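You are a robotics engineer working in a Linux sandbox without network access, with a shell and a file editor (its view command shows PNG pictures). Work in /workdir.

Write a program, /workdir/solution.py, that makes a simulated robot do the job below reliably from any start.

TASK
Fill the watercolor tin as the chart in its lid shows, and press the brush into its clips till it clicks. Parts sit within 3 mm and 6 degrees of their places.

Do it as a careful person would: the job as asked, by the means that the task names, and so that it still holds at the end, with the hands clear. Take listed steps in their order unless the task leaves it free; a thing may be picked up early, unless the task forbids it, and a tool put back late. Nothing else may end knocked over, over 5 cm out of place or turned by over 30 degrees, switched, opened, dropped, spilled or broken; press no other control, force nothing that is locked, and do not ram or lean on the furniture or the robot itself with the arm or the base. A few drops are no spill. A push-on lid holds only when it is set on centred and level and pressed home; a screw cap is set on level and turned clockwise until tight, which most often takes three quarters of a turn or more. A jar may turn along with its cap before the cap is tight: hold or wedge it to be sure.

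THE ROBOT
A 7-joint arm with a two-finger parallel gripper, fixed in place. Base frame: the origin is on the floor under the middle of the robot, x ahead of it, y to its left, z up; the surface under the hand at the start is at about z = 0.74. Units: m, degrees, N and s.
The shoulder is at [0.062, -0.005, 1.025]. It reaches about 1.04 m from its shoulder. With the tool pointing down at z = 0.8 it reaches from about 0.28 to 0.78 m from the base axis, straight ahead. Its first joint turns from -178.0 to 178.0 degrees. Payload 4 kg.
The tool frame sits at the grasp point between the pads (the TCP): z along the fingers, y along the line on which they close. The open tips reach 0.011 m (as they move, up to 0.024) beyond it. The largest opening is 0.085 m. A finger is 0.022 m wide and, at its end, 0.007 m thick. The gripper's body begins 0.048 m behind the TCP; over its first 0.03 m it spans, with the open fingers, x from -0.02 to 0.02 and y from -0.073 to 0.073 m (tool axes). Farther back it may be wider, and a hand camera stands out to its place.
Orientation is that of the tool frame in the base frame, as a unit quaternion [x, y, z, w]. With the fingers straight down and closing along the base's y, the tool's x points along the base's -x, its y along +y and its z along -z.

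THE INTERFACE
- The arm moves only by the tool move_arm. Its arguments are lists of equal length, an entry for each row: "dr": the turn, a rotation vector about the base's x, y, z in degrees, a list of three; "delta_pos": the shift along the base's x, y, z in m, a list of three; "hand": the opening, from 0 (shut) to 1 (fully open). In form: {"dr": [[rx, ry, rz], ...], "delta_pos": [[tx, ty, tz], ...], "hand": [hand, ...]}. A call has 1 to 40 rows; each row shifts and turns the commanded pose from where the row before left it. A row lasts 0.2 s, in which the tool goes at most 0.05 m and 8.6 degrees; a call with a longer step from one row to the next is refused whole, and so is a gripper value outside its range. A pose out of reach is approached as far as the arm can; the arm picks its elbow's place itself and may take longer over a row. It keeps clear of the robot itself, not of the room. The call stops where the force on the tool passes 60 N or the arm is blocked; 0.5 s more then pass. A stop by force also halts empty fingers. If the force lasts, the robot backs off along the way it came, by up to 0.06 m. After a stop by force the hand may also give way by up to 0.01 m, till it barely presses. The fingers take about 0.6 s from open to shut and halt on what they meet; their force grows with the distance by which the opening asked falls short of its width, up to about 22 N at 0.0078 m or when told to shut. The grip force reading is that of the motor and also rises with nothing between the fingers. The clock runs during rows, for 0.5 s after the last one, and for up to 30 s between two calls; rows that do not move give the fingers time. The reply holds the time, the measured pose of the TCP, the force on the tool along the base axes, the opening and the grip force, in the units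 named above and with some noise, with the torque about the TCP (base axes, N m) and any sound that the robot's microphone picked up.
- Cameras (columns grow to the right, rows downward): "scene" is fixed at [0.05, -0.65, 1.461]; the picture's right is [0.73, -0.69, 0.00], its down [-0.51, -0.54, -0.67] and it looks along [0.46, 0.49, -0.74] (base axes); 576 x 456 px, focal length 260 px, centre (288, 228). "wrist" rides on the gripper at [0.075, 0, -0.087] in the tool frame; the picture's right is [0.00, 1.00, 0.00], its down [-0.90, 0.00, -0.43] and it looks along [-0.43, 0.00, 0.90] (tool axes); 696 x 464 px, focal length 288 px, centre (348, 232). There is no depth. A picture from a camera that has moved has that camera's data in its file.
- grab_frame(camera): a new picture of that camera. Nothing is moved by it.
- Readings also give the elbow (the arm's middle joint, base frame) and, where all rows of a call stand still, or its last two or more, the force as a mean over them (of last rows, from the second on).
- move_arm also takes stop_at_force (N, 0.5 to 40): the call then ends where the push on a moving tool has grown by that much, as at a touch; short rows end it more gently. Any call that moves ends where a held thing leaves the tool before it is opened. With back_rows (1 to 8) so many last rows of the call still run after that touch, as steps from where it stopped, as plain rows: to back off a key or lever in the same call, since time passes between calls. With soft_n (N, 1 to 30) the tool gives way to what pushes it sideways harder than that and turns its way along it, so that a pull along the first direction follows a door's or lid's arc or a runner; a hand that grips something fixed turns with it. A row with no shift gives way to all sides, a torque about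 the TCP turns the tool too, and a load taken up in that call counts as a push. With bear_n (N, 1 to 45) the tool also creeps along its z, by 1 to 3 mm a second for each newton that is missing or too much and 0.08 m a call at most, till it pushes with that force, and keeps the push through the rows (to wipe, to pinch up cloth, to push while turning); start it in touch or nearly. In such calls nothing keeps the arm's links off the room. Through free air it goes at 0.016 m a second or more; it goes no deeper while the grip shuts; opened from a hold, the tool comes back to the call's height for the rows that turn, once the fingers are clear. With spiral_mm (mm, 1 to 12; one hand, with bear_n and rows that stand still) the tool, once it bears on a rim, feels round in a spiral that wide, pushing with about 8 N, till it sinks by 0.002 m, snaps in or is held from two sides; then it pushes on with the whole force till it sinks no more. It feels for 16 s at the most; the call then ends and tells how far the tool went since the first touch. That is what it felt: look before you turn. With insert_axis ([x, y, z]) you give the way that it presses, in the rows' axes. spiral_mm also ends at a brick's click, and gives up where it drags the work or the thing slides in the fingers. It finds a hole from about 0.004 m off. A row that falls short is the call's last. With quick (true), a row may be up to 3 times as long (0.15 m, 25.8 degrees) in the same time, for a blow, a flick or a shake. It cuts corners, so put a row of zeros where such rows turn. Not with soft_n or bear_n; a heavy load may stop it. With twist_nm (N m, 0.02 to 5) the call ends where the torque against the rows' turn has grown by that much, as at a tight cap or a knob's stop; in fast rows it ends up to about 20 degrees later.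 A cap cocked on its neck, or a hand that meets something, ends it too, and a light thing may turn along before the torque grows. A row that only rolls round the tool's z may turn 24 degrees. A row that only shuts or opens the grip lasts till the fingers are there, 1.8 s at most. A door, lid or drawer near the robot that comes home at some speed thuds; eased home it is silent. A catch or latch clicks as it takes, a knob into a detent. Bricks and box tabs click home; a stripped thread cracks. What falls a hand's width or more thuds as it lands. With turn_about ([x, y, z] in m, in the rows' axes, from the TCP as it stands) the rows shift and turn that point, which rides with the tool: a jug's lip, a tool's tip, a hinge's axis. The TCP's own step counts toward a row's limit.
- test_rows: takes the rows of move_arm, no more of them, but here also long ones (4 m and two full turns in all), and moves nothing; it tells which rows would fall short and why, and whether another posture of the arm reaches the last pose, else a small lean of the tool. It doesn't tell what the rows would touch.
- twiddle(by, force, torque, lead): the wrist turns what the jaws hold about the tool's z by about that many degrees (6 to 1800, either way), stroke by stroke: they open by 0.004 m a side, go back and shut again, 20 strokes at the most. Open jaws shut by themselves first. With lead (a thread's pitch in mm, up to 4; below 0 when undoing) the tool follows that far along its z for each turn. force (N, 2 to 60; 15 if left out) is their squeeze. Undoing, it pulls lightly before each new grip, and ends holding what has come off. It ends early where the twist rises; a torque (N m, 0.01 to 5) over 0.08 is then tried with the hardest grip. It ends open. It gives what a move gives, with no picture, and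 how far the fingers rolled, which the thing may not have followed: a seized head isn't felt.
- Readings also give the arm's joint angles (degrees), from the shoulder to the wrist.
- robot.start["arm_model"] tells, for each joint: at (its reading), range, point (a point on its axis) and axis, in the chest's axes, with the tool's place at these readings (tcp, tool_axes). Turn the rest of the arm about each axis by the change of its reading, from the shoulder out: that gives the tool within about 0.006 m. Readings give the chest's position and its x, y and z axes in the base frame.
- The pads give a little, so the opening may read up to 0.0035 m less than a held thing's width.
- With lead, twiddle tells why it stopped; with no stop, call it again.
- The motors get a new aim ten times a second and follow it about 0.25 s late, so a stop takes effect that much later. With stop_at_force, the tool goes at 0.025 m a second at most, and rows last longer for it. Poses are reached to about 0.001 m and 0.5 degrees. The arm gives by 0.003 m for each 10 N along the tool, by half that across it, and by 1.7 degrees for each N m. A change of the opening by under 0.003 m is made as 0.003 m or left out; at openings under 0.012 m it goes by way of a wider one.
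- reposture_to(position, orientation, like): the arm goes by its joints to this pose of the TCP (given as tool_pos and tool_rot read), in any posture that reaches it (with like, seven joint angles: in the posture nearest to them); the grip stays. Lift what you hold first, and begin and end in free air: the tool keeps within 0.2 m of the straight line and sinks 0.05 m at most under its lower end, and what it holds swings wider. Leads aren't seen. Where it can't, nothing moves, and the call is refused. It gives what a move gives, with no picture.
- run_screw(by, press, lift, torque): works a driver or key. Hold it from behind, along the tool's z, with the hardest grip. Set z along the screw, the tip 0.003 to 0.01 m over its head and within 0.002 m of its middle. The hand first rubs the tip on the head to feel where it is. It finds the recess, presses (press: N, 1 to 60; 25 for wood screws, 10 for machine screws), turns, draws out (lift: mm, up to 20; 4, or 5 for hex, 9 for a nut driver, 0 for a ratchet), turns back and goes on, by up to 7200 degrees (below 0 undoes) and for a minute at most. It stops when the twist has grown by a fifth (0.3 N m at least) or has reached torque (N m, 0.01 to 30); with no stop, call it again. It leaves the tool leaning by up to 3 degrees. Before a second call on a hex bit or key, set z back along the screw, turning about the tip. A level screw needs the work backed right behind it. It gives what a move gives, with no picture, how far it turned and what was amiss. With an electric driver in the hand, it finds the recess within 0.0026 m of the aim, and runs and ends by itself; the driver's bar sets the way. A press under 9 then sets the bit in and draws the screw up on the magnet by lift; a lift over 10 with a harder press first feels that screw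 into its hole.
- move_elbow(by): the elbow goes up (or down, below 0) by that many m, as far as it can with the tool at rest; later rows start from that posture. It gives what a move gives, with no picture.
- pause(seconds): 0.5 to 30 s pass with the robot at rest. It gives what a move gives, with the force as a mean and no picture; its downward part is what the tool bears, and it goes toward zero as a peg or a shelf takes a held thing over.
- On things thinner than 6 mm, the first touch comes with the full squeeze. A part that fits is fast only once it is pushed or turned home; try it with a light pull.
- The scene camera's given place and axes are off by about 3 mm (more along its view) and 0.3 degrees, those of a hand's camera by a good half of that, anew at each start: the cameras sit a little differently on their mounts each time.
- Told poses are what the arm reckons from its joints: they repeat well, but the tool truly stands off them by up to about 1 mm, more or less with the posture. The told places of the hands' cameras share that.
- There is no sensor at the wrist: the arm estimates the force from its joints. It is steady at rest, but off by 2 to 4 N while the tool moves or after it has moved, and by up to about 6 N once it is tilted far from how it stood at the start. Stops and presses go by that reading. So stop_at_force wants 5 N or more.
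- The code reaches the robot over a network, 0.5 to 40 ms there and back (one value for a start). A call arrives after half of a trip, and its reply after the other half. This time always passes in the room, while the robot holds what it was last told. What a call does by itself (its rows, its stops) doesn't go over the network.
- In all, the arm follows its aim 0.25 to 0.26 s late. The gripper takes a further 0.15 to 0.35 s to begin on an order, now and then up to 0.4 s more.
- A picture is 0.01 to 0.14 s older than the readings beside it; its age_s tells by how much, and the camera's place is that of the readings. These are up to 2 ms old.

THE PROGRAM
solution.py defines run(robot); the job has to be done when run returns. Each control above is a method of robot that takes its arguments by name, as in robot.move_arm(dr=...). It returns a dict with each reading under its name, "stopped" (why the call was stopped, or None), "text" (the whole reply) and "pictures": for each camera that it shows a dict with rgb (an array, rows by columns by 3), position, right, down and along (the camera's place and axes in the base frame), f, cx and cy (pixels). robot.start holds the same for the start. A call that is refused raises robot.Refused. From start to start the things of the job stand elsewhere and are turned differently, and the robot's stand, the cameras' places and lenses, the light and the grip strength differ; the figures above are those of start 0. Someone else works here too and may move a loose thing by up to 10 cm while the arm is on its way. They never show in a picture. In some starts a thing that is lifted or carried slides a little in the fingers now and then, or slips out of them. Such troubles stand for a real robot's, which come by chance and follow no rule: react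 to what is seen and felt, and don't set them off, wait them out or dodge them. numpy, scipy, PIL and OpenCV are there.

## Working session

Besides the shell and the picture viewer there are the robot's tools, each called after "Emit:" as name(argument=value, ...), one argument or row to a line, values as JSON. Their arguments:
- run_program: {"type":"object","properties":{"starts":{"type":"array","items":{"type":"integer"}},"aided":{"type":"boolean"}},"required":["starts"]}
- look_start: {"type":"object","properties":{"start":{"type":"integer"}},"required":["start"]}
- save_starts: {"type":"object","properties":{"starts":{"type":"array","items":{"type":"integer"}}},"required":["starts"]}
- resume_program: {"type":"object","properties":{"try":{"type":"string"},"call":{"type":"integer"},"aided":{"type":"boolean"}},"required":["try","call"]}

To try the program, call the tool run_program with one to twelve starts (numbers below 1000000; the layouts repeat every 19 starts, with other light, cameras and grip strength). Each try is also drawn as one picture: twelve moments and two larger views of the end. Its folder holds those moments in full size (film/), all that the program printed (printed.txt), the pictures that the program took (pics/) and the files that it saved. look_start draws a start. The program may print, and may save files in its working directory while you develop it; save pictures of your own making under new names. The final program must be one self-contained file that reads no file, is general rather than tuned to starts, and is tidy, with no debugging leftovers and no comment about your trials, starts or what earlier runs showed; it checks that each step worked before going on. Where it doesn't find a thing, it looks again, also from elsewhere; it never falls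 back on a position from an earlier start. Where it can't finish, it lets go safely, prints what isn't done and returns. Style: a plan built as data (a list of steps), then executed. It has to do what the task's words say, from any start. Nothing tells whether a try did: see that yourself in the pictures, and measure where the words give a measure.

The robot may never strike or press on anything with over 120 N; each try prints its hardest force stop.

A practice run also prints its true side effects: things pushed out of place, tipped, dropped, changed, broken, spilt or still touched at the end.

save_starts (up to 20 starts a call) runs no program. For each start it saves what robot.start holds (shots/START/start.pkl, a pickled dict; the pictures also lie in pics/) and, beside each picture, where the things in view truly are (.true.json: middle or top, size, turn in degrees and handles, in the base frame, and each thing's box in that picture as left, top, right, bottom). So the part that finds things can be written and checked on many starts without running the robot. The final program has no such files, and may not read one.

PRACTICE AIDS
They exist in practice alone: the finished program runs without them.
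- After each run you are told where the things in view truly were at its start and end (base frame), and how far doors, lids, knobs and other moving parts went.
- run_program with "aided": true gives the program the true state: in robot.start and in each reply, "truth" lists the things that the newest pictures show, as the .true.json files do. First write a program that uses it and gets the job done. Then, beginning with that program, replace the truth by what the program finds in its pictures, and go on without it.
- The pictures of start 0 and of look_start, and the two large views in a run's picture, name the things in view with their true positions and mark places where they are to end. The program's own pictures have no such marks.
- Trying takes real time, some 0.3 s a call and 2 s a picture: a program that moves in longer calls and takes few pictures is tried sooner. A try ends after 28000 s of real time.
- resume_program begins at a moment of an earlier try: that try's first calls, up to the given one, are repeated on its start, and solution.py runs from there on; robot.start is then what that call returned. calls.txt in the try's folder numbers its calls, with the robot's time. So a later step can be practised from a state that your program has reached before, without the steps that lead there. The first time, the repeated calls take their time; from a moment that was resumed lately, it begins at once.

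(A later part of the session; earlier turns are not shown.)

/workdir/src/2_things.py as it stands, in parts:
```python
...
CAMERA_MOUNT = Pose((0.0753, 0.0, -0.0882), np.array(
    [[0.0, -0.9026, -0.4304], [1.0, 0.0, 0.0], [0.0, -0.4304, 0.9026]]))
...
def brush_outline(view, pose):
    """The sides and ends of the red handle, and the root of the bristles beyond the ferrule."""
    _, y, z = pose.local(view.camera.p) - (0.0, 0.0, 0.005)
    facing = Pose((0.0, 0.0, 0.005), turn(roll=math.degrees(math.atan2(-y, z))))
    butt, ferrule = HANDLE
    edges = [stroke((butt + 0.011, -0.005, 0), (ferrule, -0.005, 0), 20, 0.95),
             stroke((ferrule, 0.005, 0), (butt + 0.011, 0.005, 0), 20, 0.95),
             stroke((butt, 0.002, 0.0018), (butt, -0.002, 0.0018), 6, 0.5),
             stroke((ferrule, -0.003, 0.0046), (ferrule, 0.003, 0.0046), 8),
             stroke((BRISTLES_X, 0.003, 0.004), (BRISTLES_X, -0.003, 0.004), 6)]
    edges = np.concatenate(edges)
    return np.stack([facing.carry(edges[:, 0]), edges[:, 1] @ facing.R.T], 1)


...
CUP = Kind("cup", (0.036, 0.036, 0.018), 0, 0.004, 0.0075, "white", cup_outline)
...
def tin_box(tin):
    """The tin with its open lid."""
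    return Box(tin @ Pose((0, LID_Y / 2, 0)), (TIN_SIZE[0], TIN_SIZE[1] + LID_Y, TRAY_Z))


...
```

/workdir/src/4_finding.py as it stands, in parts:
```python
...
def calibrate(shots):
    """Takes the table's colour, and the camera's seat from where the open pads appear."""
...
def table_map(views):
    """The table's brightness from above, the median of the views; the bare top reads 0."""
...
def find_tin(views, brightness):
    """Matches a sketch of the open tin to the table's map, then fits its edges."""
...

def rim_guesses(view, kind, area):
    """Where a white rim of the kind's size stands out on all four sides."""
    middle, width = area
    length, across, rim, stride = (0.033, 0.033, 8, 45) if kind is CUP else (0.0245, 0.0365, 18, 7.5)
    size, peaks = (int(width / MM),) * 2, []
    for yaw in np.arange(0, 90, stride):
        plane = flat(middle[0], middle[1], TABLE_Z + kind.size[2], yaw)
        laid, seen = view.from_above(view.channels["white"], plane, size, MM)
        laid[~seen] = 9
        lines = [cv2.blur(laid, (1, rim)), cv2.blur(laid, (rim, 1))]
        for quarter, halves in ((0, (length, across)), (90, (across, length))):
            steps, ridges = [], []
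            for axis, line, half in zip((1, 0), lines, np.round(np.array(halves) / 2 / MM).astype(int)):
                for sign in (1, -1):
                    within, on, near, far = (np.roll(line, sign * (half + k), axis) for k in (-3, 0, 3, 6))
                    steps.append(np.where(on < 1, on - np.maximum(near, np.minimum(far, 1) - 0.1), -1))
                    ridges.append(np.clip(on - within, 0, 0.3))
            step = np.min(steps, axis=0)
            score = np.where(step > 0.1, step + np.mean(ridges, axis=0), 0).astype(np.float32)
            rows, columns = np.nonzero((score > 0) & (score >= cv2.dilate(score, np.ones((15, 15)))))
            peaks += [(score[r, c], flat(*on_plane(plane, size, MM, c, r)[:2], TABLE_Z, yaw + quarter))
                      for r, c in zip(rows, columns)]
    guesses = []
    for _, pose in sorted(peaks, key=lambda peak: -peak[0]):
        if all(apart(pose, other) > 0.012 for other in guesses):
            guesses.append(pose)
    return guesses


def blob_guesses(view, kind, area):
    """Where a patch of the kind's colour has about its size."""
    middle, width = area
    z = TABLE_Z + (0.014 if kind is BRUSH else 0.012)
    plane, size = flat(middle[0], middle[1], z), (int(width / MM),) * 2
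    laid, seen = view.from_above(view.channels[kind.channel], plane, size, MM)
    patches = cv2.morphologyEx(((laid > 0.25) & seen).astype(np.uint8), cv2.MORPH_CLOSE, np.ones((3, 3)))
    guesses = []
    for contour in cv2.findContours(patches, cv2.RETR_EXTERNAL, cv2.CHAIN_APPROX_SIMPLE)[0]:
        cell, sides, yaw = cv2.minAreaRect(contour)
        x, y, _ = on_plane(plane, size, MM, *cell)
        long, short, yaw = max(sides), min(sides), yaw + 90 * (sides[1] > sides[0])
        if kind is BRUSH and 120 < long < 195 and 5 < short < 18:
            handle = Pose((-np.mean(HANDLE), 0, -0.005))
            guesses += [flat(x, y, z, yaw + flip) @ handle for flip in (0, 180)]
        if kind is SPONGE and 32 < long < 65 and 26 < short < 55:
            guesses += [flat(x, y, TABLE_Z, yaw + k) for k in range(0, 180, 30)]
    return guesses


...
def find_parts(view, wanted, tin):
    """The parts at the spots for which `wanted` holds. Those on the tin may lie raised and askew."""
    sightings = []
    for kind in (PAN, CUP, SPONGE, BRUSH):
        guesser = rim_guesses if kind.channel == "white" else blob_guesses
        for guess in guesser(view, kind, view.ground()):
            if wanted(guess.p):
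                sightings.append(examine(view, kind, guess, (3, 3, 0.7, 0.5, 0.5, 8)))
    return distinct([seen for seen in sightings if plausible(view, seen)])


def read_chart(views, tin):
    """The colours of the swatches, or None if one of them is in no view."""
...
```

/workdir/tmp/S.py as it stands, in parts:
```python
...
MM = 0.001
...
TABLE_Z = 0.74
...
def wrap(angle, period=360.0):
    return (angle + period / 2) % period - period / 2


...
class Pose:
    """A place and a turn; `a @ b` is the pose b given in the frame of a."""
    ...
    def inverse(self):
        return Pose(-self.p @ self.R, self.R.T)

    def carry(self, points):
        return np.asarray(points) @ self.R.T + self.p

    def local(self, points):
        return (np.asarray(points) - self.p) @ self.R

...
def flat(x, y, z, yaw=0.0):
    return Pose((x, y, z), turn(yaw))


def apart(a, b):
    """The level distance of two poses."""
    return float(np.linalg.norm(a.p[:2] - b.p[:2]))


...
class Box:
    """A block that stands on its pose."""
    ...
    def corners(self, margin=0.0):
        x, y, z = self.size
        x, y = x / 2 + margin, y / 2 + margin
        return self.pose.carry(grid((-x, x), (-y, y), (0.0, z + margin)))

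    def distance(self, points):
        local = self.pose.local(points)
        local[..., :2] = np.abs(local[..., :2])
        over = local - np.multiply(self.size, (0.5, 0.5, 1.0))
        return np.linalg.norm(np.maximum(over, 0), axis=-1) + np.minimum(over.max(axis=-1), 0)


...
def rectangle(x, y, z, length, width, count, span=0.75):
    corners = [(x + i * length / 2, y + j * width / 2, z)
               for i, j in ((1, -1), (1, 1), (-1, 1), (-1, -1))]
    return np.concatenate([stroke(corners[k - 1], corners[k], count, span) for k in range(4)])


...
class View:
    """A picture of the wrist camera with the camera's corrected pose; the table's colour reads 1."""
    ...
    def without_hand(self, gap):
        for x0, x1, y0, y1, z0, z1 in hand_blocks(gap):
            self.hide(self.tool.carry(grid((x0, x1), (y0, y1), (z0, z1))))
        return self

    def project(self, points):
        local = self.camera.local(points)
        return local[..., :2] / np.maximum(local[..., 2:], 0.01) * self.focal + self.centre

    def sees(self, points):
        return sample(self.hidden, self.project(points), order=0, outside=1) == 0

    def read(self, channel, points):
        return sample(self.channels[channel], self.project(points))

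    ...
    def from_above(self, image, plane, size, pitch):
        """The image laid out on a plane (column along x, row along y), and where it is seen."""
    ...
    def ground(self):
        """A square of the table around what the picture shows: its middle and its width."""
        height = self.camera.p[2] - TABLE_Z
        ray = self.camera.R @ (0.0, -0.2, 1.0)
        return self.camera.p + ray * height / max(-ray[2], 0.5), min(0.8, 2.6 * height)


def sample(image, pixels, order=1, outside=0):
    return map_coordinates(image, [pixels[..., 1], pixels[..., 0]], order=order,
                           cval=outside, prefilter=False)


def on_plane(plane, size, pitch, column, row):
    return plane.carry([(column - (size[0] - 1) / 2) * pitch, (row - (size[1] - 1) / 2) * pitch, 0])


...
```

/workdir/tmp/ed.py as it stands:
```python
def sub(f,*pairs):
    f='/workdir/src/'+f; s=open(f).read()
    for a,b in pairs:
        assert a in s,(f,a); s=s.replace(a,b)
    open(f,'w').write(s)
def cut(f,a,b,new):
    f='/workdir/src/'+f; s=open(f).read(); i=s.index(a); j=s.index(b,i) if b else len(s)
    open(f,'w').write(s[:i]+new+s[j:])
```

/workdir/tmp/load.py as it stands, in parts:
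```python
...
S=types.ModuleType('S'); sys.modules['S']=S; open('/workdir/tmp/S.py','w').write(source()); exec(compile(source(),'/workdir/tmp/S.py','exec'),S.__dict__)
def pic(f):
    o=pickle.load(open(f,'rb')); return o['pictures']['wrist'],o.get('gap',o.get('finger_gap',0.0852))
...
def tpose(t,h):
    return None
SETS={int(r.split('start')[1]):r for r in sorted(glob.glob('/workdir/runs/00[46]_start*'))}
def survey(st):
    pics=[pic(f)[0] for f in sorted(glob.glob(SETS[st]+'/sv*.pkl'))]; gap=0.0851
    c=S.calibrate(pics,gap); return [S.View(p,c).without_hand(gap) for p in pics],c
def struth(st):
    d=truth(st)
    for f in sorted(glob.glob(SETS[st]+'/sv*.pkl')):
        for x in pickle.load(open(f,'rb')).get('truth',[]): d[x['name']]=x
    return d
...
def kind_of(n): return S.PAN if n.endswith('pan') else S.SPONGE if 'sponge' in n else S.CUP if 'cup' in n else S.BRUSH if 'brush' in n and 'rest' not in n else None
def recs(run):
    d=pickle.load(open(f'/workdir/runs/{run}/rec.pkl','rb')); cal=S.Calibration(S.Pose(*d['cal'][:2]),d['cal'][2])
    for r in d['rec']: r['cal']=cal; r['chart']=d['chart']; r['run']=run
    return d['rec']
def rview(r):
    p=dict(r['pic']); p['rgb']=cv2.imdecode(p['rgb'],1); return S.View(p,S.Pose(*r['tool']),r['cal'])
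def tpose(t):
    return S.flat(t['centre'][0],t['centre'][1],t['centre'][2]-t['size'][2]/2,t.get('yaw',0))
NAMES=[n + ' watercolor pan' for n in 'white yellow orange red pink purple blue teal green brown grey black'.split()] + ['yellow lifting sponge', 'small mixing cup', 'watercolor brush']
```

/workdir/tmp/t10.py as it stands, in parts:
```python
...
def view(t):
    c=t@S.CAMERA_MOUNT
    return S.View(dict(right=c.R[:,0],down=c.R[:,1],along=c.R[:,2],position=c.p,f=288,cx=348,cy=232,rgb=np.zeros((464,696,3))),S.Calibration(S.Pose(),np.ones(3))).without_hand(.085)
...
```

```bash
cd /workdir/tmp; python3 - <<'EOF'
from ed import *
sub('2_things.py',("-0.005, 0), (ferrule, -0.005, 0)","-0.0052, 0), (ferrule, -0.0052, 0)"),("(ferrule, 0.005, 0), (butt + 0.011, 0.005, 0)","(ferrule, 0.0052, 0), (butt + 0.011, 0.0052, 0)"))
cut('4_finding.py','def rim_guesses','def blob_guesses','''def rim_guesses(view, kind):
    """Where a white rim of the kind's size stands out on all four sides."""
    middle, width = view.ground()
    halves, run, stride = ((16, 16), 8, 45) if kind is CUP else ((12, 18), 18, 7.5)
    size, peaks = (int(width / MM),) * 2, []
    for yaw in np.arange(0, 90, stride):
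        plane = flat(middle[0], middle[1], TABLE_Z + kind.size[2], yaw)
        laid, seen = view.from_above(view.channels["white"], plane, size, MM)
        laid[~seen] = 30
        crest = (laid + 2 * cv2.dilate(laid, np.ones((3, 3)))) / 3
        lines = [(cv2.blur(laid, shape), cv2.blur(crest, shape)) for shape in ((1, run), (run, 1))]
        for quarter in (0, 90):
            steps, ridges = [], []
            for axis, (line, top), half in zip((1, 0), lines, halves[::-1] if quarter else halves):
                for sign in (1, -1):
                    on = np.roll(top, sign * half, axis)
                    within, near, far = (np.roll(line, sign * (half + k), axis) for k in (-3, 3, 6))
                    steps.append(np.where(on < 1, on - np.maximum(near, np.minimum(far - 0.1, on - 0.15 * (far > 1))), -1))
                    ridges.append(np.clip(on - within, 0, 0.3))
            step = np.min(steps, axis=0)
            score = np.where(step > 0.12, step + np.mean(ridges, axis=0), 0).astype(np.float32)
            rows, columns = np.nonzero((score > 0) & (score >= cv2.dilate(score, np.ones((15, 15)))))
            peaks += [(score[r, c], flat(*on_plane(plane, size, MM, c, r)[:2], TABLE_Z, yaw + quarter))
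                      for r, c in zip(rows, columns)]
    guesses = []
    for _, pose in sorted(peaks, key=lambda peak: -peak[0]):
        if all(apart(pose, other) > 0.012 for other in guesses):
            guesses.append(pose)
    return guesses


''')
sub('4_finding.py',("on - np.maximum(near, np.minimum(far - 0.1, on - 0.15 * (far > 1)))","on - np.maximum(near, far - 0.1)"),("def blob_guesses(view, kind, area):","def blob_guesses(view, kind):"),("    middle, width = area\n","    middle, width = view.ground()\n"),("guesser(view, kind, view.ground())","guesser(view, kind)"))
s=open('load.py').read()
a=s.index('def survey'); b=s.index('def struth')
s=s[:a]+'''def told(p): 
    R=S.Rotation.from_matrix(np.c_[p['right'],p['down'],p['along']]).as_matrix(); return S.Pose(p['position'],R)@S.CAMERA_MOUNT.inverse()
def survey(st):
    shots=[(p,told(p),0.0851) for p in [pic(f)[0] for f in sorted(glob.glob(SETS[st]+'/sv*.pkl'))]]
    c=S.calibrate(shots); return [S.View(p,t,c).without_hand(g) for p,t,g in shots],c
'''+s[b:]
open('load.py','w').write(s)
EOF
cat > t14.py <<'EOF'
from load import *
import sys
C=[]; n_ok=0; Z=[]
def views():
    for run in sys.argv[1:]:
        if run=='old':
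            for st in SETS:
                vs,c=survey(st); T=struth(st); m=S.table_map(vs); tin,q=S.find_tin(vs,m); ch=S.read_chart(vs,tin)
                for i,v in enumerate(vs): yield (st,i),v,T,tin,ch
        else:
            for r in recs(run):
                if r['tag']=='observe' and r['truth']: yield (run,r['n']),rview(r).without_hand(r['gap']),r['truth'],S.Pose(*r['tin']),r['chart']
for tag,v,T,tin,ch in views():
    T={n:t for n,t in T.items() if kind_of(n)}
    al=S.find_parts(v,lambda p:S.tin_box(tin).distance(p)>0 and (p[0]<.76 or any(np.hypot(*(p[:2]-t['centre'][:2]))<.04 for t in T.values())),None); got=set()
    for s in al:
        n=min(T,key=lambda n:np.hypot(*(s.pose.p[:2]-T[n]['centre'][:2]))); t=T[n]; e=(s.pose.p[:2]-t['centre'][:2])*1000; k=s.kind
        ey=S.wrap(s.pose.yaw-t.get('yaw',0),k.symmetry) if k.symmetry else 0
        if kind_of(n) is k and np.hypot(*e)<4 and abs(ey)<8:
            got.add(n); n_ok+=1
            if k is S.PAN:
                o=S.rectangle(0,0,.015,.0245,.0365,10); rim=np.percentile(np.array([S.sample(v.rgb[...,c],v.project(s.pose.carry(o[:,0]))) for c in range(3)]),70,axis=1)
                C.append((tag,NAMES.index(n),s.colour,ch[:12],rim,np.linalg.norm(v.camera.p-s.pose.p)))
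        else: print(tag,'BAD',k.name,n,np.round(e),round(ey),round(s.quality,2),round(s.mottle,2),np.round(s.colour,2))
    mid,w=v.ground()
    for n,t in T.items():
        P=tpose(t)
        if n not in got and S.tin_box(tin).distance(P.p*[1,1,0])>0 and v.sees(S.Box(P,kind_of(n).size).corners(.008)).all() and np.linalg.norm(P.p[:2]-mid[:2])<w/2-.03: print(tag,'MISS',n,np.round(v.project(P.p)),np.round(v.camera.local(P.p)[2],2))
print(n_ok); pickle.dump(C,open('col.pkl','wb'))
EOF
time python3 t14.py old 009_start0
```

```text
(0, 0) MISS yellow lifting sponge [533. 122.] 0.31
(1, 6) MISS yellow lifting sponge [307. 162.] 0.35
(1, 7) MISS yellow lifting sponge [597. 210.] 0.34
(7, 2) BAD pan red watercolor pan [-2.  6.] 0 0.88 0.04 [1.5  0.37 0.13]
296
real	0m42.283s
user	0m45.769s
sys	0m1.047s
```

```bash
cd /workdir && ls && cat build.sh && wc -l src/*.py && cat src/1_*.py src/2_*.py
```

```text
build.sh
lib0.py
lib1.py
lib2.py
pics
runs
shots
solution.py
src
start0
tmp
#!/bin/bash
cd /workdir
if [ "$1" = clean ]; then cat src/[0-9]*.py > solution.py; else cat src/[0-9]*.py tmp/dev.py > solution.py; [ -n "$1" ] && echo "$1" >> solution.py; fi
python3 -c "import ast;ast.parse(open('solution.py').read())" && wc -l solution.py
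  148 src/1_geometry.py
  151 src/2_things.py
  134 src/3_vision.py
  170 src/4_finding.py
  135 src/5_arm.py
  211 src/6_table.py
  269 src/7_job.py
 1218 total
"""Fills a watercolor tin as the chart in its lid shows and clicks the brush into its clips.

The wrist camera surveys the table and reads the chart. The job is then built as a list
of steps, one for each part. A step looks at its part from close by, picks it up, measures
the held part and the tin in one picture, lowers the part into its place and checks it.

Lengths are in metres and angles in degrees. Heights of things count from the table top.
"""
import copy
import functools
import itertools
import math
from dataclasses import dataclass, field

import cv2
import numpy as np
from scipy.ndimage import map_coordinates
from scipy.optimize import linear_sum_assignment
from scipy.spatial.transform import Rotation

MM = 0.001
UP = np.array([0.0, 0.0, 1.0])
TABLE_Z = 0.74


class Setback(Exception):
    """A stage did not work out, so its step has to begin again."""


# ---------------------------------------------------------------- geometry

def wrap(angle, period=360.0):
    return (angle + period / 2) % period - period / 2


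def turn(yaw=0.0, pitch=0.0, roll=0.0):
    return Rotation.from_euler("ZYX", [yaw, pitch, roll], degrees=True).as_matrix()


def least_turn(a, b):
    """The smallest rotation that takes the unit vector a to b."""
    axis = np.cross(a, b)
    sine = np.linalg.norm(axis)
    return Rotation.from_rotvec(axis * math.atan2(sine, np.dot(a, b)) / max(sine, 1e-12))


class Pose:
    """A place and a turn; `a @ b` is the pose b given in the frame of a."""

    def __init__(self, p=(0.0, 0.0, 0.0), R=None):
        self.p = np.array(p, float)
        self.R = np.eye(3) if R is None else np.array(R, float)

    def __matmul__(self, other):
        return Pose(self.p + self.R @ other.p, self.R @ other.R)

    def inverse(self):
        return Pose(-self.p @ self.R, self.R.T)

    def carry(self, points):
        return np.asarray(points) @ self.R.T + self.p

    def local(self, points):
        return (np.asarray(points) - self.p) @ self.R

    def shifted(self, shift):
        return Pose(self.p + shift, self.R)

    def turn_to(self, other):
        return Rotation.from_matrix(other.R @ self.R.T).as_rotvec(degrees=True)

    @property
    def yaw(self):
        return math.degrees(math.atan2(self.R[1, 0], self.R[0, 0]))

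    @property
    def tilt(self):
        return math.degrees(math.acos(min(1.0, abs(self.R[2, 2]))))


def flat(x, y, z, yaw=0.0):
    return Pose((x, y, z), turn(yaw))


def apart(a, b):
    """The level distance of two poses."""
    return float(np.linalg.norm(a.p[:2] - b.p[:2]))


def grid(xs, ys, zs):
    return np.array(list(itertools.product(xs, ys, zs)), float)


@dataclass
class Box:
    """A block that stands on its pose."""
    pose: Pose
    size: tuple

    def corners(self, margin=0.0):
        x, y, z = self.size
        x, y = x / 2 + margin, y / 2 + margin
        return self.pose.carry(grid((-x, x), (-y, y), (0.0, z + margin)))

    def distance(self, points):
        local = self.pose.local(points)
        local[..., :2] = np.abs(local[..., :2])
        over = local - np.multiply(self.size, (0.5, 0.5, 1.0))
        return np.linalg.norm(np.maximum(over, 0), axis=-1) + np.minimum(over.max(axis=-1), 0)


# An outline is an array of edges, each a point and a direction. Seen from the camera,
# the brighter side of an edge lies to its left.

def stroke(a, b, count, span=0.8):
    a, b = np.array(a, float), np.array(b, float)
    along = 0.5 + span / 2 * np.linspace(-1, 1, count)[:, None]
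    return np.stack([a + along * (b - a), np.tile((b - a) / np.linalg.norm(b - a), (count, 1))], 1)


def rectangle(x, y, z, length, width, count, span=0.75):
    corners = [(x + i * length / 2, y + j * width / 2, z)
               for i, j in ((1, -1), (1, 1), (-1, 1), (-1, -1))]
    return np.concatenate([stroke(corners[k - 1], corners[k], count, span) for k in range(4)])


def circle(x, y, z, radius, count):
    angle = (np.arange(count) + 0.5) * 2 * np.pi / count
    cos, sin, zero = np.cos(angle), np.sin(angle), np.zeros(count)
    return np.stack([np.c_[x + radius * cos, y + radius * sin, zero + z], np.c_[-sin, cos, zero]], 1)


def dark_inside(outline):
    return outline * np.array([1.0, -1.0])[:, None]


def silhouette(vertices, view, pose):
    """The outline of a convex body as the view sees it."""
    pixels = view.project(pose.carry(vertices))
    hull = cv2.convexHull(pixels.astype(np.float32), clockwise=True, returnPoints=False)[:, 0]
    strokes = []
    for a, b in zip(hull, np.roll(hull, -1)):
        count = min(12, int(np.linalg.norm(pixels[a] - pixels[b]) / 3))
        if count:
            strokes.append(stroke(vertices[a], vertices[b], count, 1 - 1 / count))
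    return np.concatenate(strokes) if strokes else np.empty((0, 2, 3))


# ---------------------------------------------------------------- the hand

FULL_OPENING = 0.085
FINGER_WIDTH = 0.022
FINGER_THICKNESS = 0.007
PAD_LENGTH = 0.0375
CAMERA_MOUNT = Pose((0.0753, 0.0, -0.0882), np.array(
    [[0.0, -0.9026, -0.4304], [1.0, 0.0, 0.0], [0.0, -0.4304, 0.9026]]))


def tip_reach(gap):
    """How far the finger tips stand beyond the TCP; they swing on links as they close."""
    return math.sqrt(0.0575 ** 2 - (gap / 2 - 0.0055) ** 2) - 0.033


def hand_blocks(gap):
    """The pads, fingers, links and body as blocks: x from, to, y from, to, z from, to."""
    half, tip = gap / 2, tip_reach(gap)
    side = [(-0.011, 0.011, half, half + FINGER_THICKNESS, tip - PAD_LENGTH, tip),
            (-0.008, 0.008, half + 0.005, half + 0.017, tip - 0.045, tip - 0.012),
            (-0.015, 0.015, half + 0.003, half + 0.030, tip - 0.062, tip - 0.042),
            (-0.018, 0.018, 0.012, half + 0.032, -0.070, tip - 0.050)]
    mirrored = [(x0, x1, -y1, -y0, z0, z1) for x0, x1, y0, y1, z0, z1 in side]
    return side + mirrored + [(-0.020, 0.020, -0.073, 0.073, -0.078, -0.052)]


def pad_outline(gap):
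    """The edges along which the pads stand dark against the table."""
    tip, edge, rounding = tip_reach(gap), FINGER_WIDTH / 2, 0.004
    inner, outer, root = gap / 2 + 0.00064, gap / 2 + FINGER_THICKNESS, tip - PAD_LENGTH - 0.0004
    pad = np.concatenate([
        stroke((edge, inner, tip - rounding), (edge, outer, tip - rounding), 8, 0.5),
        stroke((-edge, inner, tip), (edge, inner, tip), 10, 0.55),
        stroke((-edge, inner, root), (-edge, inner, tip), 16, 0.75),
        stroke((-edge, inner + 0.004, root), (-edge, inner, root), 4, 0.5)])
    return np.concatenate([pad, dark_inside(pad * (1, -1, 1))])


# ---------------------------------------------------------------- the things of the job
# The tin's x runs along the rows toward the cup, its y toward the hinge. Each part's
# frame lies as the tin's when the part is in its place; the jaws close along its y.

TRAY_Z, FLOOR_Z, CHART_Z, CLIP_Z = 0.0123, 0.005, 0.004, 0.012
TRAY_SIZE = (0.2817, 0.1394)
TIN_SIZE = (0.286, 0.144)
LID_Y = 0.146
COLUMNS_X = [-0.118 + 0.035 * k for k in range(6)]
ROW_Y, END_X, BRUSH_X = 0.041, 0.111, -0.0303
SWATCH_SIZE = (0.0279, 0.034)
SWATCHES = [(x, y) for y in (0.1839, 0.1183) for x in COLUMNS_X]
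HANDLE = (-0.090, 0.0502)
BRISTLES_X = 0.0686


def pan_outline(view, pose):
    """The rim, which blur widens. Where its inner wall is seen, the paint begins lower down."""
    camera = pose.local(view.camera.p)
    rim = max(0.0015, WIDEN * np.linalg.norm(camera) / view.focal)
    inner = dark_inside(rectangle(0, 0, 0.015, 0.0245 - rim, 0.0365 - rim, 10))
    inner[(np.cross(inner[:, 1], UP) * (camera - inner[:, 0])).sum(axis=1) > 0, 0, 2] -= RECESS
    return np.concatenate([rectangle(0, 0, 0.015, 0.0245 + rim, 0.0365 + rim, 10), inner])
RECESS=0.0
WIDEN=2.5


def cup_outline(view, pose):
    return np.concatenate([circle(0, 0, 0.018, 0.018, 40),
                           dark_inside(circle(0, 0, 0.018, 0.015, 40))])


def sponge_outline(view, pose):
    bevel = 0.0007
    faces = [grid((-x, x), (-y, y), (0.009 - z, 0.009 + z))
             for x, y, z in np.array([0.018, 0.015, 0.009]) - bevel * (1 - np.eye(3))]
    return silhouette(np.concatenate(faces), view, pose)


def brush_outline(view, pose):
    """The sides and ends of the red handle, and the root of the bristles beyond the ferrule."""
    _, y, z = pose.local(view.camera.p) - (0.0, 0.0, 0.005)
    facing = Pose((0.0, 0.0, 0.005), turn(roll=math.degrees(math.atan2(-y, z))))
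    butt, ferrule = HANDLE
    edges = [stroke((butt + 0.011, -0.0052, 0), (ferrule, -0.0052, 0), 20, 0.95),
             stroke((ferrule, 0.0052, 0), (butt + 0.011, 0.0052, 0), 20, 0.95),
             stroke((butt, 0.002, 0.0018), (butt, -0.002, 0.0018), 6, 0.5),
             stroke((ferrule, -0.003, 0.0046), (ferrule, 0.003, 0.0046), 8),
             stroke((BRISTLES_X, 0.003, 0.004), (BRISTLES_X, -0.003, 0.004), 6)]
    edges = np.concatenate(edges)
    return np.stack([facing.carry(edges[:, 0]), edges[:, 1] @ facing.R.T], 1)


@dataclass(frozen=True)
class Kind:
    name: str
    size: tuple
    symmetry: float     # the turn after which it looks the same; 0 for a round thing
    squeeze: float      # how much less than its width the jaws are asked to open
    tips_at: float      # the height of the finger tips over its foot in a grip
    channel: str        # what sets it off in a picture
    outline: object


PAN = Kind("pan", (0.026, 0.038, 0.015), 180, 0.038, 0.0065, "white", pan_outline)
SPONGE = Kind("sponge", (0.036, 0.030, 0.018), 180, 0.005, 0.0075, "yellow", sponge_outline)
CUP = Kind("cup", (0.036, 0.036, 0.018), 0, 0.004, 0.0075, "white", cup_outline)
BRUSH = Kind("brush", (0.180, 0.010, 0.010), 360, 0.010, 0.0025, "red", brush_outline)


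@dataclass(eq=False)
class Sighting:
    kind: Kind
    pose: Pose
    quality: float = 1.0
    colours: list = field(default_factory=list)
    mottle: float = 0.0

    @property
    def colour(self):
        return np.median(self.colours, axis=0)

    @property
    def middle(self):
        return self.pose.carry((0.0, 0.0, self.kind.size[2] / 2))

    @property
    def box(self):
        return Box(self.pose, self.kind.size)


def tin_outline(view, pose):
    wells = [rectangle(x, y, TRAY_Z, 0.029, 0.041, 4) for x in COLUMNS_X for y in (ROW_Y, -ROW_Y)]
    wells += [rectangle(END_X, -ROW_Y, TRAY_Z, 0.039, 0.033, 4), circle(END_X, ROW_Y, TRAY_Z, 0.0196, 16)]
    swatches = [rectangle(x, y, CHART_Z, *SWATCH_SIZE, 3) for x, y in SWATCHES]
    return np.concatenate([rectangle(0, 0, TRAY_Z, *TRAY_SIZE, 40, 0.95),
                           dark_inside(np.concatenate(wells + swatches))])


def tin_box(tin):
    """The tin with its open lid."""
    return Box(tin @ Pose((0, LID_Y / 2, 0)), (TIN_SIZE[0], TIN_SIZE[1] + LID_Y, TRAY_Z))


def tin_blocks(tin):
    """The tray, the lid's floor and its three outer walls."""
    (length, width), wall = TIN_SIZE, 0.004
    blocks = [(0, 0, length, width + wall, TRAY_Z), (0, LID_Y, length, width, CHART_Z),
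              (0, LID_Y + (width - wall) / 2, length, wall, TRAY_Z)]
    blocks += [(side * (length - wall) / 2, LID_Y, wall, width, TRAY_Z) for side in (1, -1)]
    return [Box(tin @ Pose((x, y, 0)), size) for x, y, *size in blocks]
```

```bash
cd /workdir && cat src/3_*.py src/4_*.py
```

```text
# ---------------------------------------------------------------- pictures

@dataclass
class Calibration:
    correction: Pose    # the camera's true pose in its told one
    grey: np.ndarray    # the colour that the table has in the pictures


class View:
    """A picture of the wrist camera with the camera's corrected pose; the table's colour reads 1."""

    def __init__(self, picture, tool, calibration):
        axes = np.column_stack([picture["right"], picture["down"], picture["along"]])
        self.tool = Pose(tool.p, Rotation.from_matrix(axes @ CAMERA_MOUNT.R.T).as_matrix())
        self.camera = self.tool @ CAMERA_MOUNT @ calibration.correction
        self.focal = picture["f"]
        self.centre = np.array([picture["cx"], picture["cy"]]) - 0.5
        self.hidden = np.ones(picture["rgb"].shape[:2], np.uint8)
        self.hidden[2:-2, 2:-2] = 0
        self.rgb = (np.asarray(picture["rgb"]) / calibration.grey).astype(np.float32)
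        red, green, blue = cv2.split(cv2.GaussianBlur(self.rgb, (0, 0), 0.7))
        self.channels = {
            "white": np.log((np.minimum(np.minimum(red, green), blue) + (red + green + blue) / 3) / 2 + 0.25),
            "yellow": (np.minimum(red, green) - blue) / (red + 0.3),
            "red": (red - np.maximum(green, blue)) / (red + 0.3)}

    def hide(self, corners):
        hull = cv2.convexHull(np.round(self.project(corners)).astype(np.int32))
        cv2.fillConvexPoly(self.hidden, hull, 1)
        cv2.polylines(self.hidden, [hull], True, 1, 5)

    def without_hand(self, gap):
        for x0, x1, y0, y1, z0, z1 in hand_blocks(gap):
            self.hide(self.tool.carry(grid((x0, x1), (y0, y1), (z0, z1))))
        return self

    def project(self, points):
        local = self.camera.local(points)
        return local[..., :2] / np.maximum(local[..., 2:], 0.01) * self.focal + self.centre

    def sees(self, points):
        return sample(self.hidden, self.project(points), order=0, outside=1) == 0

    def read(self, channel, points):
        return sample(self.channels[channel], self.project(points))

    def colour(self, points):
        pixels = self.project(points)
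        return np.median([sample(self.rgb[..., k], pixels) for k in range(3)], axis=1)

    def from_above(self, image, plane, size, pitch):
        """The image laid out on a plane (column along x, row along y), and where it is seen."""
        camera = self.camera
        lens = np.array([[self.focal, 0, self.centre[0]], [0, self.focal, self.centre[1]], [0, 0, 1]])
        corner = plane.carry([-(size[0] - 1) / 2 * pitch, -(size[1] - 1) / 2 * pitch, 0])
        mapping = lens @ camera.R.T @ np.column_stack([plane.R[:, :2] * pitch, corner - camera.p])
        laid = cv2.warpPerspective(image, mapping, size, flags=cv2.INTER_LINEAR | cv2.WARP_INVERSE_MAP)
        seen = cv2.warpPerspective(1 - self.hidden, mapping, size,
                                   flags=cv2.INTER_NEAREST | cv2.WARP_INVERSE_MAP)
        ahead = np.add.outer(mapping[2, 1] * np.arange(size[1]), mapping[2, 0] * np.arange(size[0]))
        return laid, (seen > 0) & (ahead + mapping[2, 2] > 0.03)

    def ground(self):
        """A square of the table around what the picture shows: its middle and its width."""
        height = self.camera.p[2] - TABLE_Z
        ray = self.camera.R @ (0.0, -0.2, 1.0)
        return self.camera.p + ray * height / max(-ray[2], 0.5), min(0.8, 2.6 * height)


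def sample(image, pixels, order=1, outside=0):
    return map_coordinates(image, [pixels[..., 1], pixels[..., 0]], order=order,
                           cval=outside, prefilter=False)


def on_plane(plane, size, pitch, column, row):
    return plane.carry([(column - (size[0] - 1) / 2) * pitch, (row - (size[1] - 1) / 2) * pitch, 0])


# ---------------------------------------------------------------- fitting outlines

def match_edges(view, channel, outline, pose, reach):
    """Looks up to `reach` pixels across each visible edge for the step in the picture.

    Gives the edges' points, their normals in the picture, the pixels found and which were found.
    """
    points = pose.carry(outline[:, 0])
    pixels = view.project(points)
    along = view.project(points + 1e-4 * outline[:, 1] @ pose.R.T) - pixels
    along /= np.linalg.norm(along, axis=1, keepdims=True) + 1e-12
    across = np.c_[along[:, 1], -along[:, 0]]
    steps = np.arange(-reach - 0.75, reach + 0.76, 0.25)
    probes = pixels[:, None] + steps[:, None] * across[:, None]
    visible = sample(view.hidden, probes[:, ::4], order=0, outside=1).max(axis=1, initial=0) == 0
    probes, along, across, pixels = probes[visible], along[visible], across[visible], pixels[visible]
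    profile = np.mean([sample(view.channels[channel], probes + k * along[:, None], order=3)
                       for k in (-1.5, 0.0, 1.5)], axis=0)
    slope = profile[:, 4:] - profile[:, :-4]
    before, here, after = slope[:, :-2], slope[:, 1:-1], slope[:, 2:]
    peaks = (here > before) & (here >= after) & (here > 0.02)
    offsets = steps[3:-3] + 0.125 * (after - before) / np.maximum(2 * here - before - after, 1e-9)
    score = np.where(peaks, np.sqrt(np.abs(here)) * np.exp(-(steps[3:-3] / reach) ** 2), 0)
    offset = np.take_along_axis(offsets, score.argmax(axis=1)[:, None], axis=1)
    return outline[visible, 0], across, pixels + offset * across, peaks.any(axis=1)


def fit(views, channel, outline, guess, spread, reaches=(5, 3, 2, 2)):
    """Moves a pose till its outline lies on the edges of the views.

    `spread` tells how far the guess may be off along its own axes: three lengths in mm and
    three angles. Gives the pose and the share of the visible outline that was found.
    """
    stiffness = 1 / np.r_[np.multiply(spread[:3], MM), np.radians(spread[3:])] ** 2
    change, pose, misses = np.zeros(6), guess, np.empty(0)
    for reach in reaches:
        matches = [match_edges(view, channel, outline(view, pose), pose, reach) for view in views]
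        for _ in range(4):
            normal, pull, misses = np.diag(stiffness), -stiffness * change, []
            for view, (points, across, pixels, found) in zip(views, matches):
                world = pose.carry(points)
                local = view.camera.local(world)
                miss = np.where(found, ((pixels - view.project(world)) * across).sum(axis=1), np.inf)
                slant = -(across * local[:, :2]).sum(axis=1) / local[:, 2]
                shift = np.c_[across, slant] @ view.camera.R.T @ guess.R * view.focal / local[:, 2:]
                slopes = np.c_[shift, np.cross((world - pose.p) @ guess.R, shift)]
                weight = 1 / (1 + (miss / (0.3 * reach)) ** 2)
                normal = normal + slopes.T @ (slopes * weight[:, None])
                pull = pull + slopes.T @ (weight * np.where(found, miss, 0))
                misses.append(miss)
            change += np.linalg.solve(normal, pull)
            pose = guess @ Pose(change[:3], Rotation.from_rotvec(change[3:]).as_matrix())
        misses = np.concatenate(misses)
    return pose, float(np.mean(np.abs(misses) < 0.9)) if len(misses) >= 16 else 0.0




# ---------------------------------------------------------------- finding things

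MAP_PLANE, MAP_SIZE, MAP_PITCH = flat(0.62, 0.08, TABLE_Z + 0.006), (280, 540), 0.003


def calibrate(shots):
    """Takes the table's colour, and the camera's seat from where the open pads appear."""
    still = np.median([picture["rgb"] for picture, _, _ in shots], axis=0)
    grey = np.median(still[:len(still) // 2], axis=(0, 1)) + 1
    picture, tool, gap = shots[0]
    view = View({**picture, "rgb": still}, tool, Calibration(Pose(), grey))
    hand, quality = fit([view], "white", lambda *_: pad_outline(gap), view.tool,
                        (3, 3, 3, 0.25, 0.25, 0.25), (9, 6, 4, 2, 2))
    correction = view.camera.inverse() @ view.tool @ hand.inverse() @ view.camera
    return Calibration(correction if quality > 0.6 else Pose(), grey)


def table_map(views):
    """The table's brightness from above, the median of the views; the bare top reads 0."""
    layers = []
    for view in views:
        laid, seen = view.from_above(view.channels["white"], MAP_PLANE, MAP_SIZE, MAP_PITCH)
        layers.append(np.ma.masked_array(laid - math.log(1.25), ~seen))
    return np.ma.median(np.ma.stack(layers), axis=0).filled(0).astype(np.float32)


def paint(image, plane, pitch, box, value):
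    """Fills a box's footprint in an image that lies on a plane."""
    cells = plane.local(box.corners())[:, :2] / pitch + (np.array(image.shape[::-1]) - 1) / 2
    cv2.fillConvexPoly(image, cv2.convexHull(np.round(cells * 16).astype(np.int32)), value, shift=4)


def find_tin(views, brightness):
    """Matches a sketch of the open tin to the table's map, then fits its edges."""
    patches = [(0, LID_Y / 2, TIN_SIZE[0] + 0.004, TIN_SIZE[1] + LID_Y + 0.004, -0.5),
               (0, 0, *TRAY_SIZE, 0.2), (0, LID_Y, 0.268, 0.126, 0.5)]
    patches += [(x, y, *SWATCH_SIZE, -0.2) for x, y in SWATCHES]
    smooth, size, matches = cv2.GaussianBlur(brightness, (0, 0), 1.5), (141, 141), []
    for yaw in range(0, 360, 4):
        sketch, tin = np.zeros(size, np.float32), flat(0, 0, 0, yaw) @ Pose((0, -LID_Y / 2, 0))
        for x, y, length, width, value in patches:
            paint(sketch, Pose(), MAP_PITCH, Box(tin @ Pose((x, y, 0)), (length, width, 0)), value)
        scores = cv2.matchTemplate(np.pad(smooth, size[0] // 2), sketch, cv2.TM_CCOEFF)
        _, score, _, cell = cv2.minMaxLoc(scores)
        middle = on_plane(MAP_PLANE, MAP_SIZE, MAP_PITCH, *cell)
        matches.append((score, tin.shifted((middle[0], middle[1], TABLE_Z))))
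    guess = max(matches, key=lambda match: match[0])[1]
    return fit(views, "white", tin_outline, guess, (8, 8, 1, 0.2, 0.2, 3), (8, 6, 4, 3, 2))


def find_card(brightness, tin):
    """For each cell of the map, its distance to the white instruction card or to what lies behind it."""
    levels = np.clip(brightness * 100 + 128, 0, 255).astype(np.uint8)
    lid = tin_box(tin)
    paint(levels, MAP_PLANE, MAP_PITCH, Box(lid.pose, np.add(lid.size, 0.012)), 118)
    bright = (levels > cv2.medianBlur(levels, 41) + 14.0) & (brightness > 0.1)
    _, labels, stats, _ = cv2.connectedComponentsWithStats(bright.astype(np.uint8))
    wide = bright & (stats[labels, cv2.CC_STAT_HEIGHT] * MAP_PITCH > 0.1)
    wide[:, :MAP_SIZE[0] // 2] = False
    behind = np.maximum.accumulate(wide, axis=1)
    return cv2.distanceTransform((~behind).astype(np.uint8), cv2.DIST_L2, 5) * MAP_PITCH


def rim_guesses(view, kind):
    """Where a white rim of the kind's size stands out on all four sides."""
    middle, width = view.ground()
    halves, run, stride = ((16, 16), 8, 45) if kind is CUP else ((12, 18), 18, 7.5)
    size, peaks = (int(width / MM),) * 2, []
    for yaw in np.arange(0, 90, stride):
        plane = flat(middle[0], middle[1], TABLE_Z + kind.size[2], yaw)
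        laid, seen = view.from_above(view.channels["white"], plane, size, MM)
        laid[~seen] = 30
        crest = (laid + 2 * cv2.dilate(laid, np.ones((3, 3)))) / 3
        lines = [(cv2.blur(laid, shape), cv2.blur(crest, shape)) for shape in ((1, run), (run, 1))]
        for quarter in (0, 90):
            steps, ridges = [], []
            for axis, (line, top), half in zip((1, 0), lines, halves[::-1] if quarter else halves):
                for sign in (1, -1):
                    on = np.roll(top, sign * half, axis)
                    within, near, far = (np.roll(line, sign * (half + k), axis) for k in (-3, 3, 6))
                    steps.append(np.where(on < 1, on - np.maximum(near, far - 0.1), -1))
                    ridges.append(np.clip(on - within, 0, 0.3))
            step = np.min(steps, axis=0)
            score = np.where(step > 0.12, step + np.mean(ridges, axis=0), 0).astype(np.float32)
            rows, columns = np.nonzero((score > 0) & (score >= cv2.dilate(score, np.ones((15, 15)))))
            peaks += [(score[r, c], flat(*on_plane(plane, size, MM, c, r)[:2], TABLE_Z, yaw + quarter))
                      for r, c in zip(rows, columns)]
    guesses = []
    for _, pose in sorted(peaks, key=lambda peak: -peak[0]):
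        if all(apart(pose, other) > 0.012 for other in guesses):
            guesses.append(pose)
    return guesses


def blob_guesses(view, kind):
    """Where a patch of the kind's colour has about its size."""
    middle, width = view.ground()
    z = TABLE_Z + (0.014 if kind is BRUSH else 0.012)
    plane, size = flat(middle[0], middle[1], z), (int(width / MM),) * 2
    laid, seen = view.from_above(view.channels[kind.channel], plane, size, MM)
    patches = cv2.morphologyEx(((laid > 0.25) & seen).astype(np.uint8), cv2.MORPH_CLOSE, np.ones((3, 3)))
    guesses = []
    for contour in cv2.findContours(patches, cv2.RETR_EXTERNAL, cv2.CHAIN_APPROX_SIMPLE)[0]:
        cell, sides, yaw = cv2.minAreaRect(contour)
        x, y, _ = on_plane(plane, size, MM, *cell)
        long, short, yaw = max(sides), min(sides), yaw + 90 * (sides[1] > sides[0])
        if kind is BRUSH and 120 < long < 195 and 5 < short < 18:
            handle = Pose((-np.mean(HANDLE), 0, -0.005))
            guesses += [flat(x, y, z, yaw + flip) @ handle for flip in (0, 180)]
        if kind is SPONGE and 32 < long < 65 and 26 < short < 55:
            guesses += [flat(x, y, TABLE_Z, yaw + k) for k in range(0, 180, 30)]
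    return guesses


def examine(view, kind, guess, spread, reaches=(4, 3, 2, 2)):
    """Fits a part near a guess and takes its colour."""
    pose, quality = fit([view], kind.channel, kind.outline, guess, spread, reaches)
    top = pose.carry(grid(np.linspace(-0.008, 0.008, 5), np.linspace(-0.013, 0.013, 7), [kind.size[2]]))
    return Sighting(kind, pose, quality, [view.colour(top)], np.std(view.read("white", top)))


def plausible(view, seen):
    """A pan is filled with even paint, and a brush has brown bristles at its tip."""
    if seen.kind is PAN:
        return seen.quality > 0.4 and seen.mottle < 0.11
    if seen.kind is BRUSH:
        bristles = seen.pose.carry(grid(np.linspace(0.070, 0.082, 7), [0], [0.005]))
        return seen.quality > 0.6 and np.median(view.read("yellow", bristles)) > 0.1
    return seen.quality > 0.6


def distinct(sightings):
    """The best sighting of each spot."""
    kept = []
    for seen in sorted(sightings, key=lambda s: -s.quality):
        if all(apart(seen.pose, other.pose) > 0.02 for other in kept):
            kept.append(seen)
    return kept


def find_parts(view, wanted, tin):
    """The parts at the spots for which `wanted` holds. Those on the tin may lie raised and askew."""
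    sightings = []
    for kind in (PAN, CUP, SPONGE, BRUSH):
        guesser = rim_guesses if kind.channel == "white" else blob_guesses
        for guess in guesser(view, kind):
            if wanted(guess.p):
                sightings.append(examine(view, kind, guess, (3, 3, 0.7, 0.5, 0.5, 8)))
    return distinct([seen for seen in sightings if plausible(view, seen)])


def read_chart(views, tin):
    """The colours of the swatches, or None if one of them is in no view."""
    colours = []
    for x, y in SWATCHES:
        patch = tin.carry(grid(np.linspace(-0.008, 0.008, 5) + x, np.linspace(-0.01, 0.01, 5) + y, [CHART_Z]))
        readings = [view.colour(patch) for view in views if view.sees(patch).all()]
        if not readings:
            return None
        colours.append(np.median(readings, axis=0))
    return colours


def mismatch(colour, swatch):
    """How unlike a swatch a pan's paint is, allowing for its gloss and for the light."""
    gloss, light = np.meshgrid(np.linspace(0, 0.7, 8), np.linspace(0.88, 1.12, 5))
    looks = light[..., None] * (np.power(swatch, 2.2) + gloss[..., None] ** 2.2) ** (1 / 2.2)
    return float(np.linalg.norm(looks - colour, axis=-1).min())
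```

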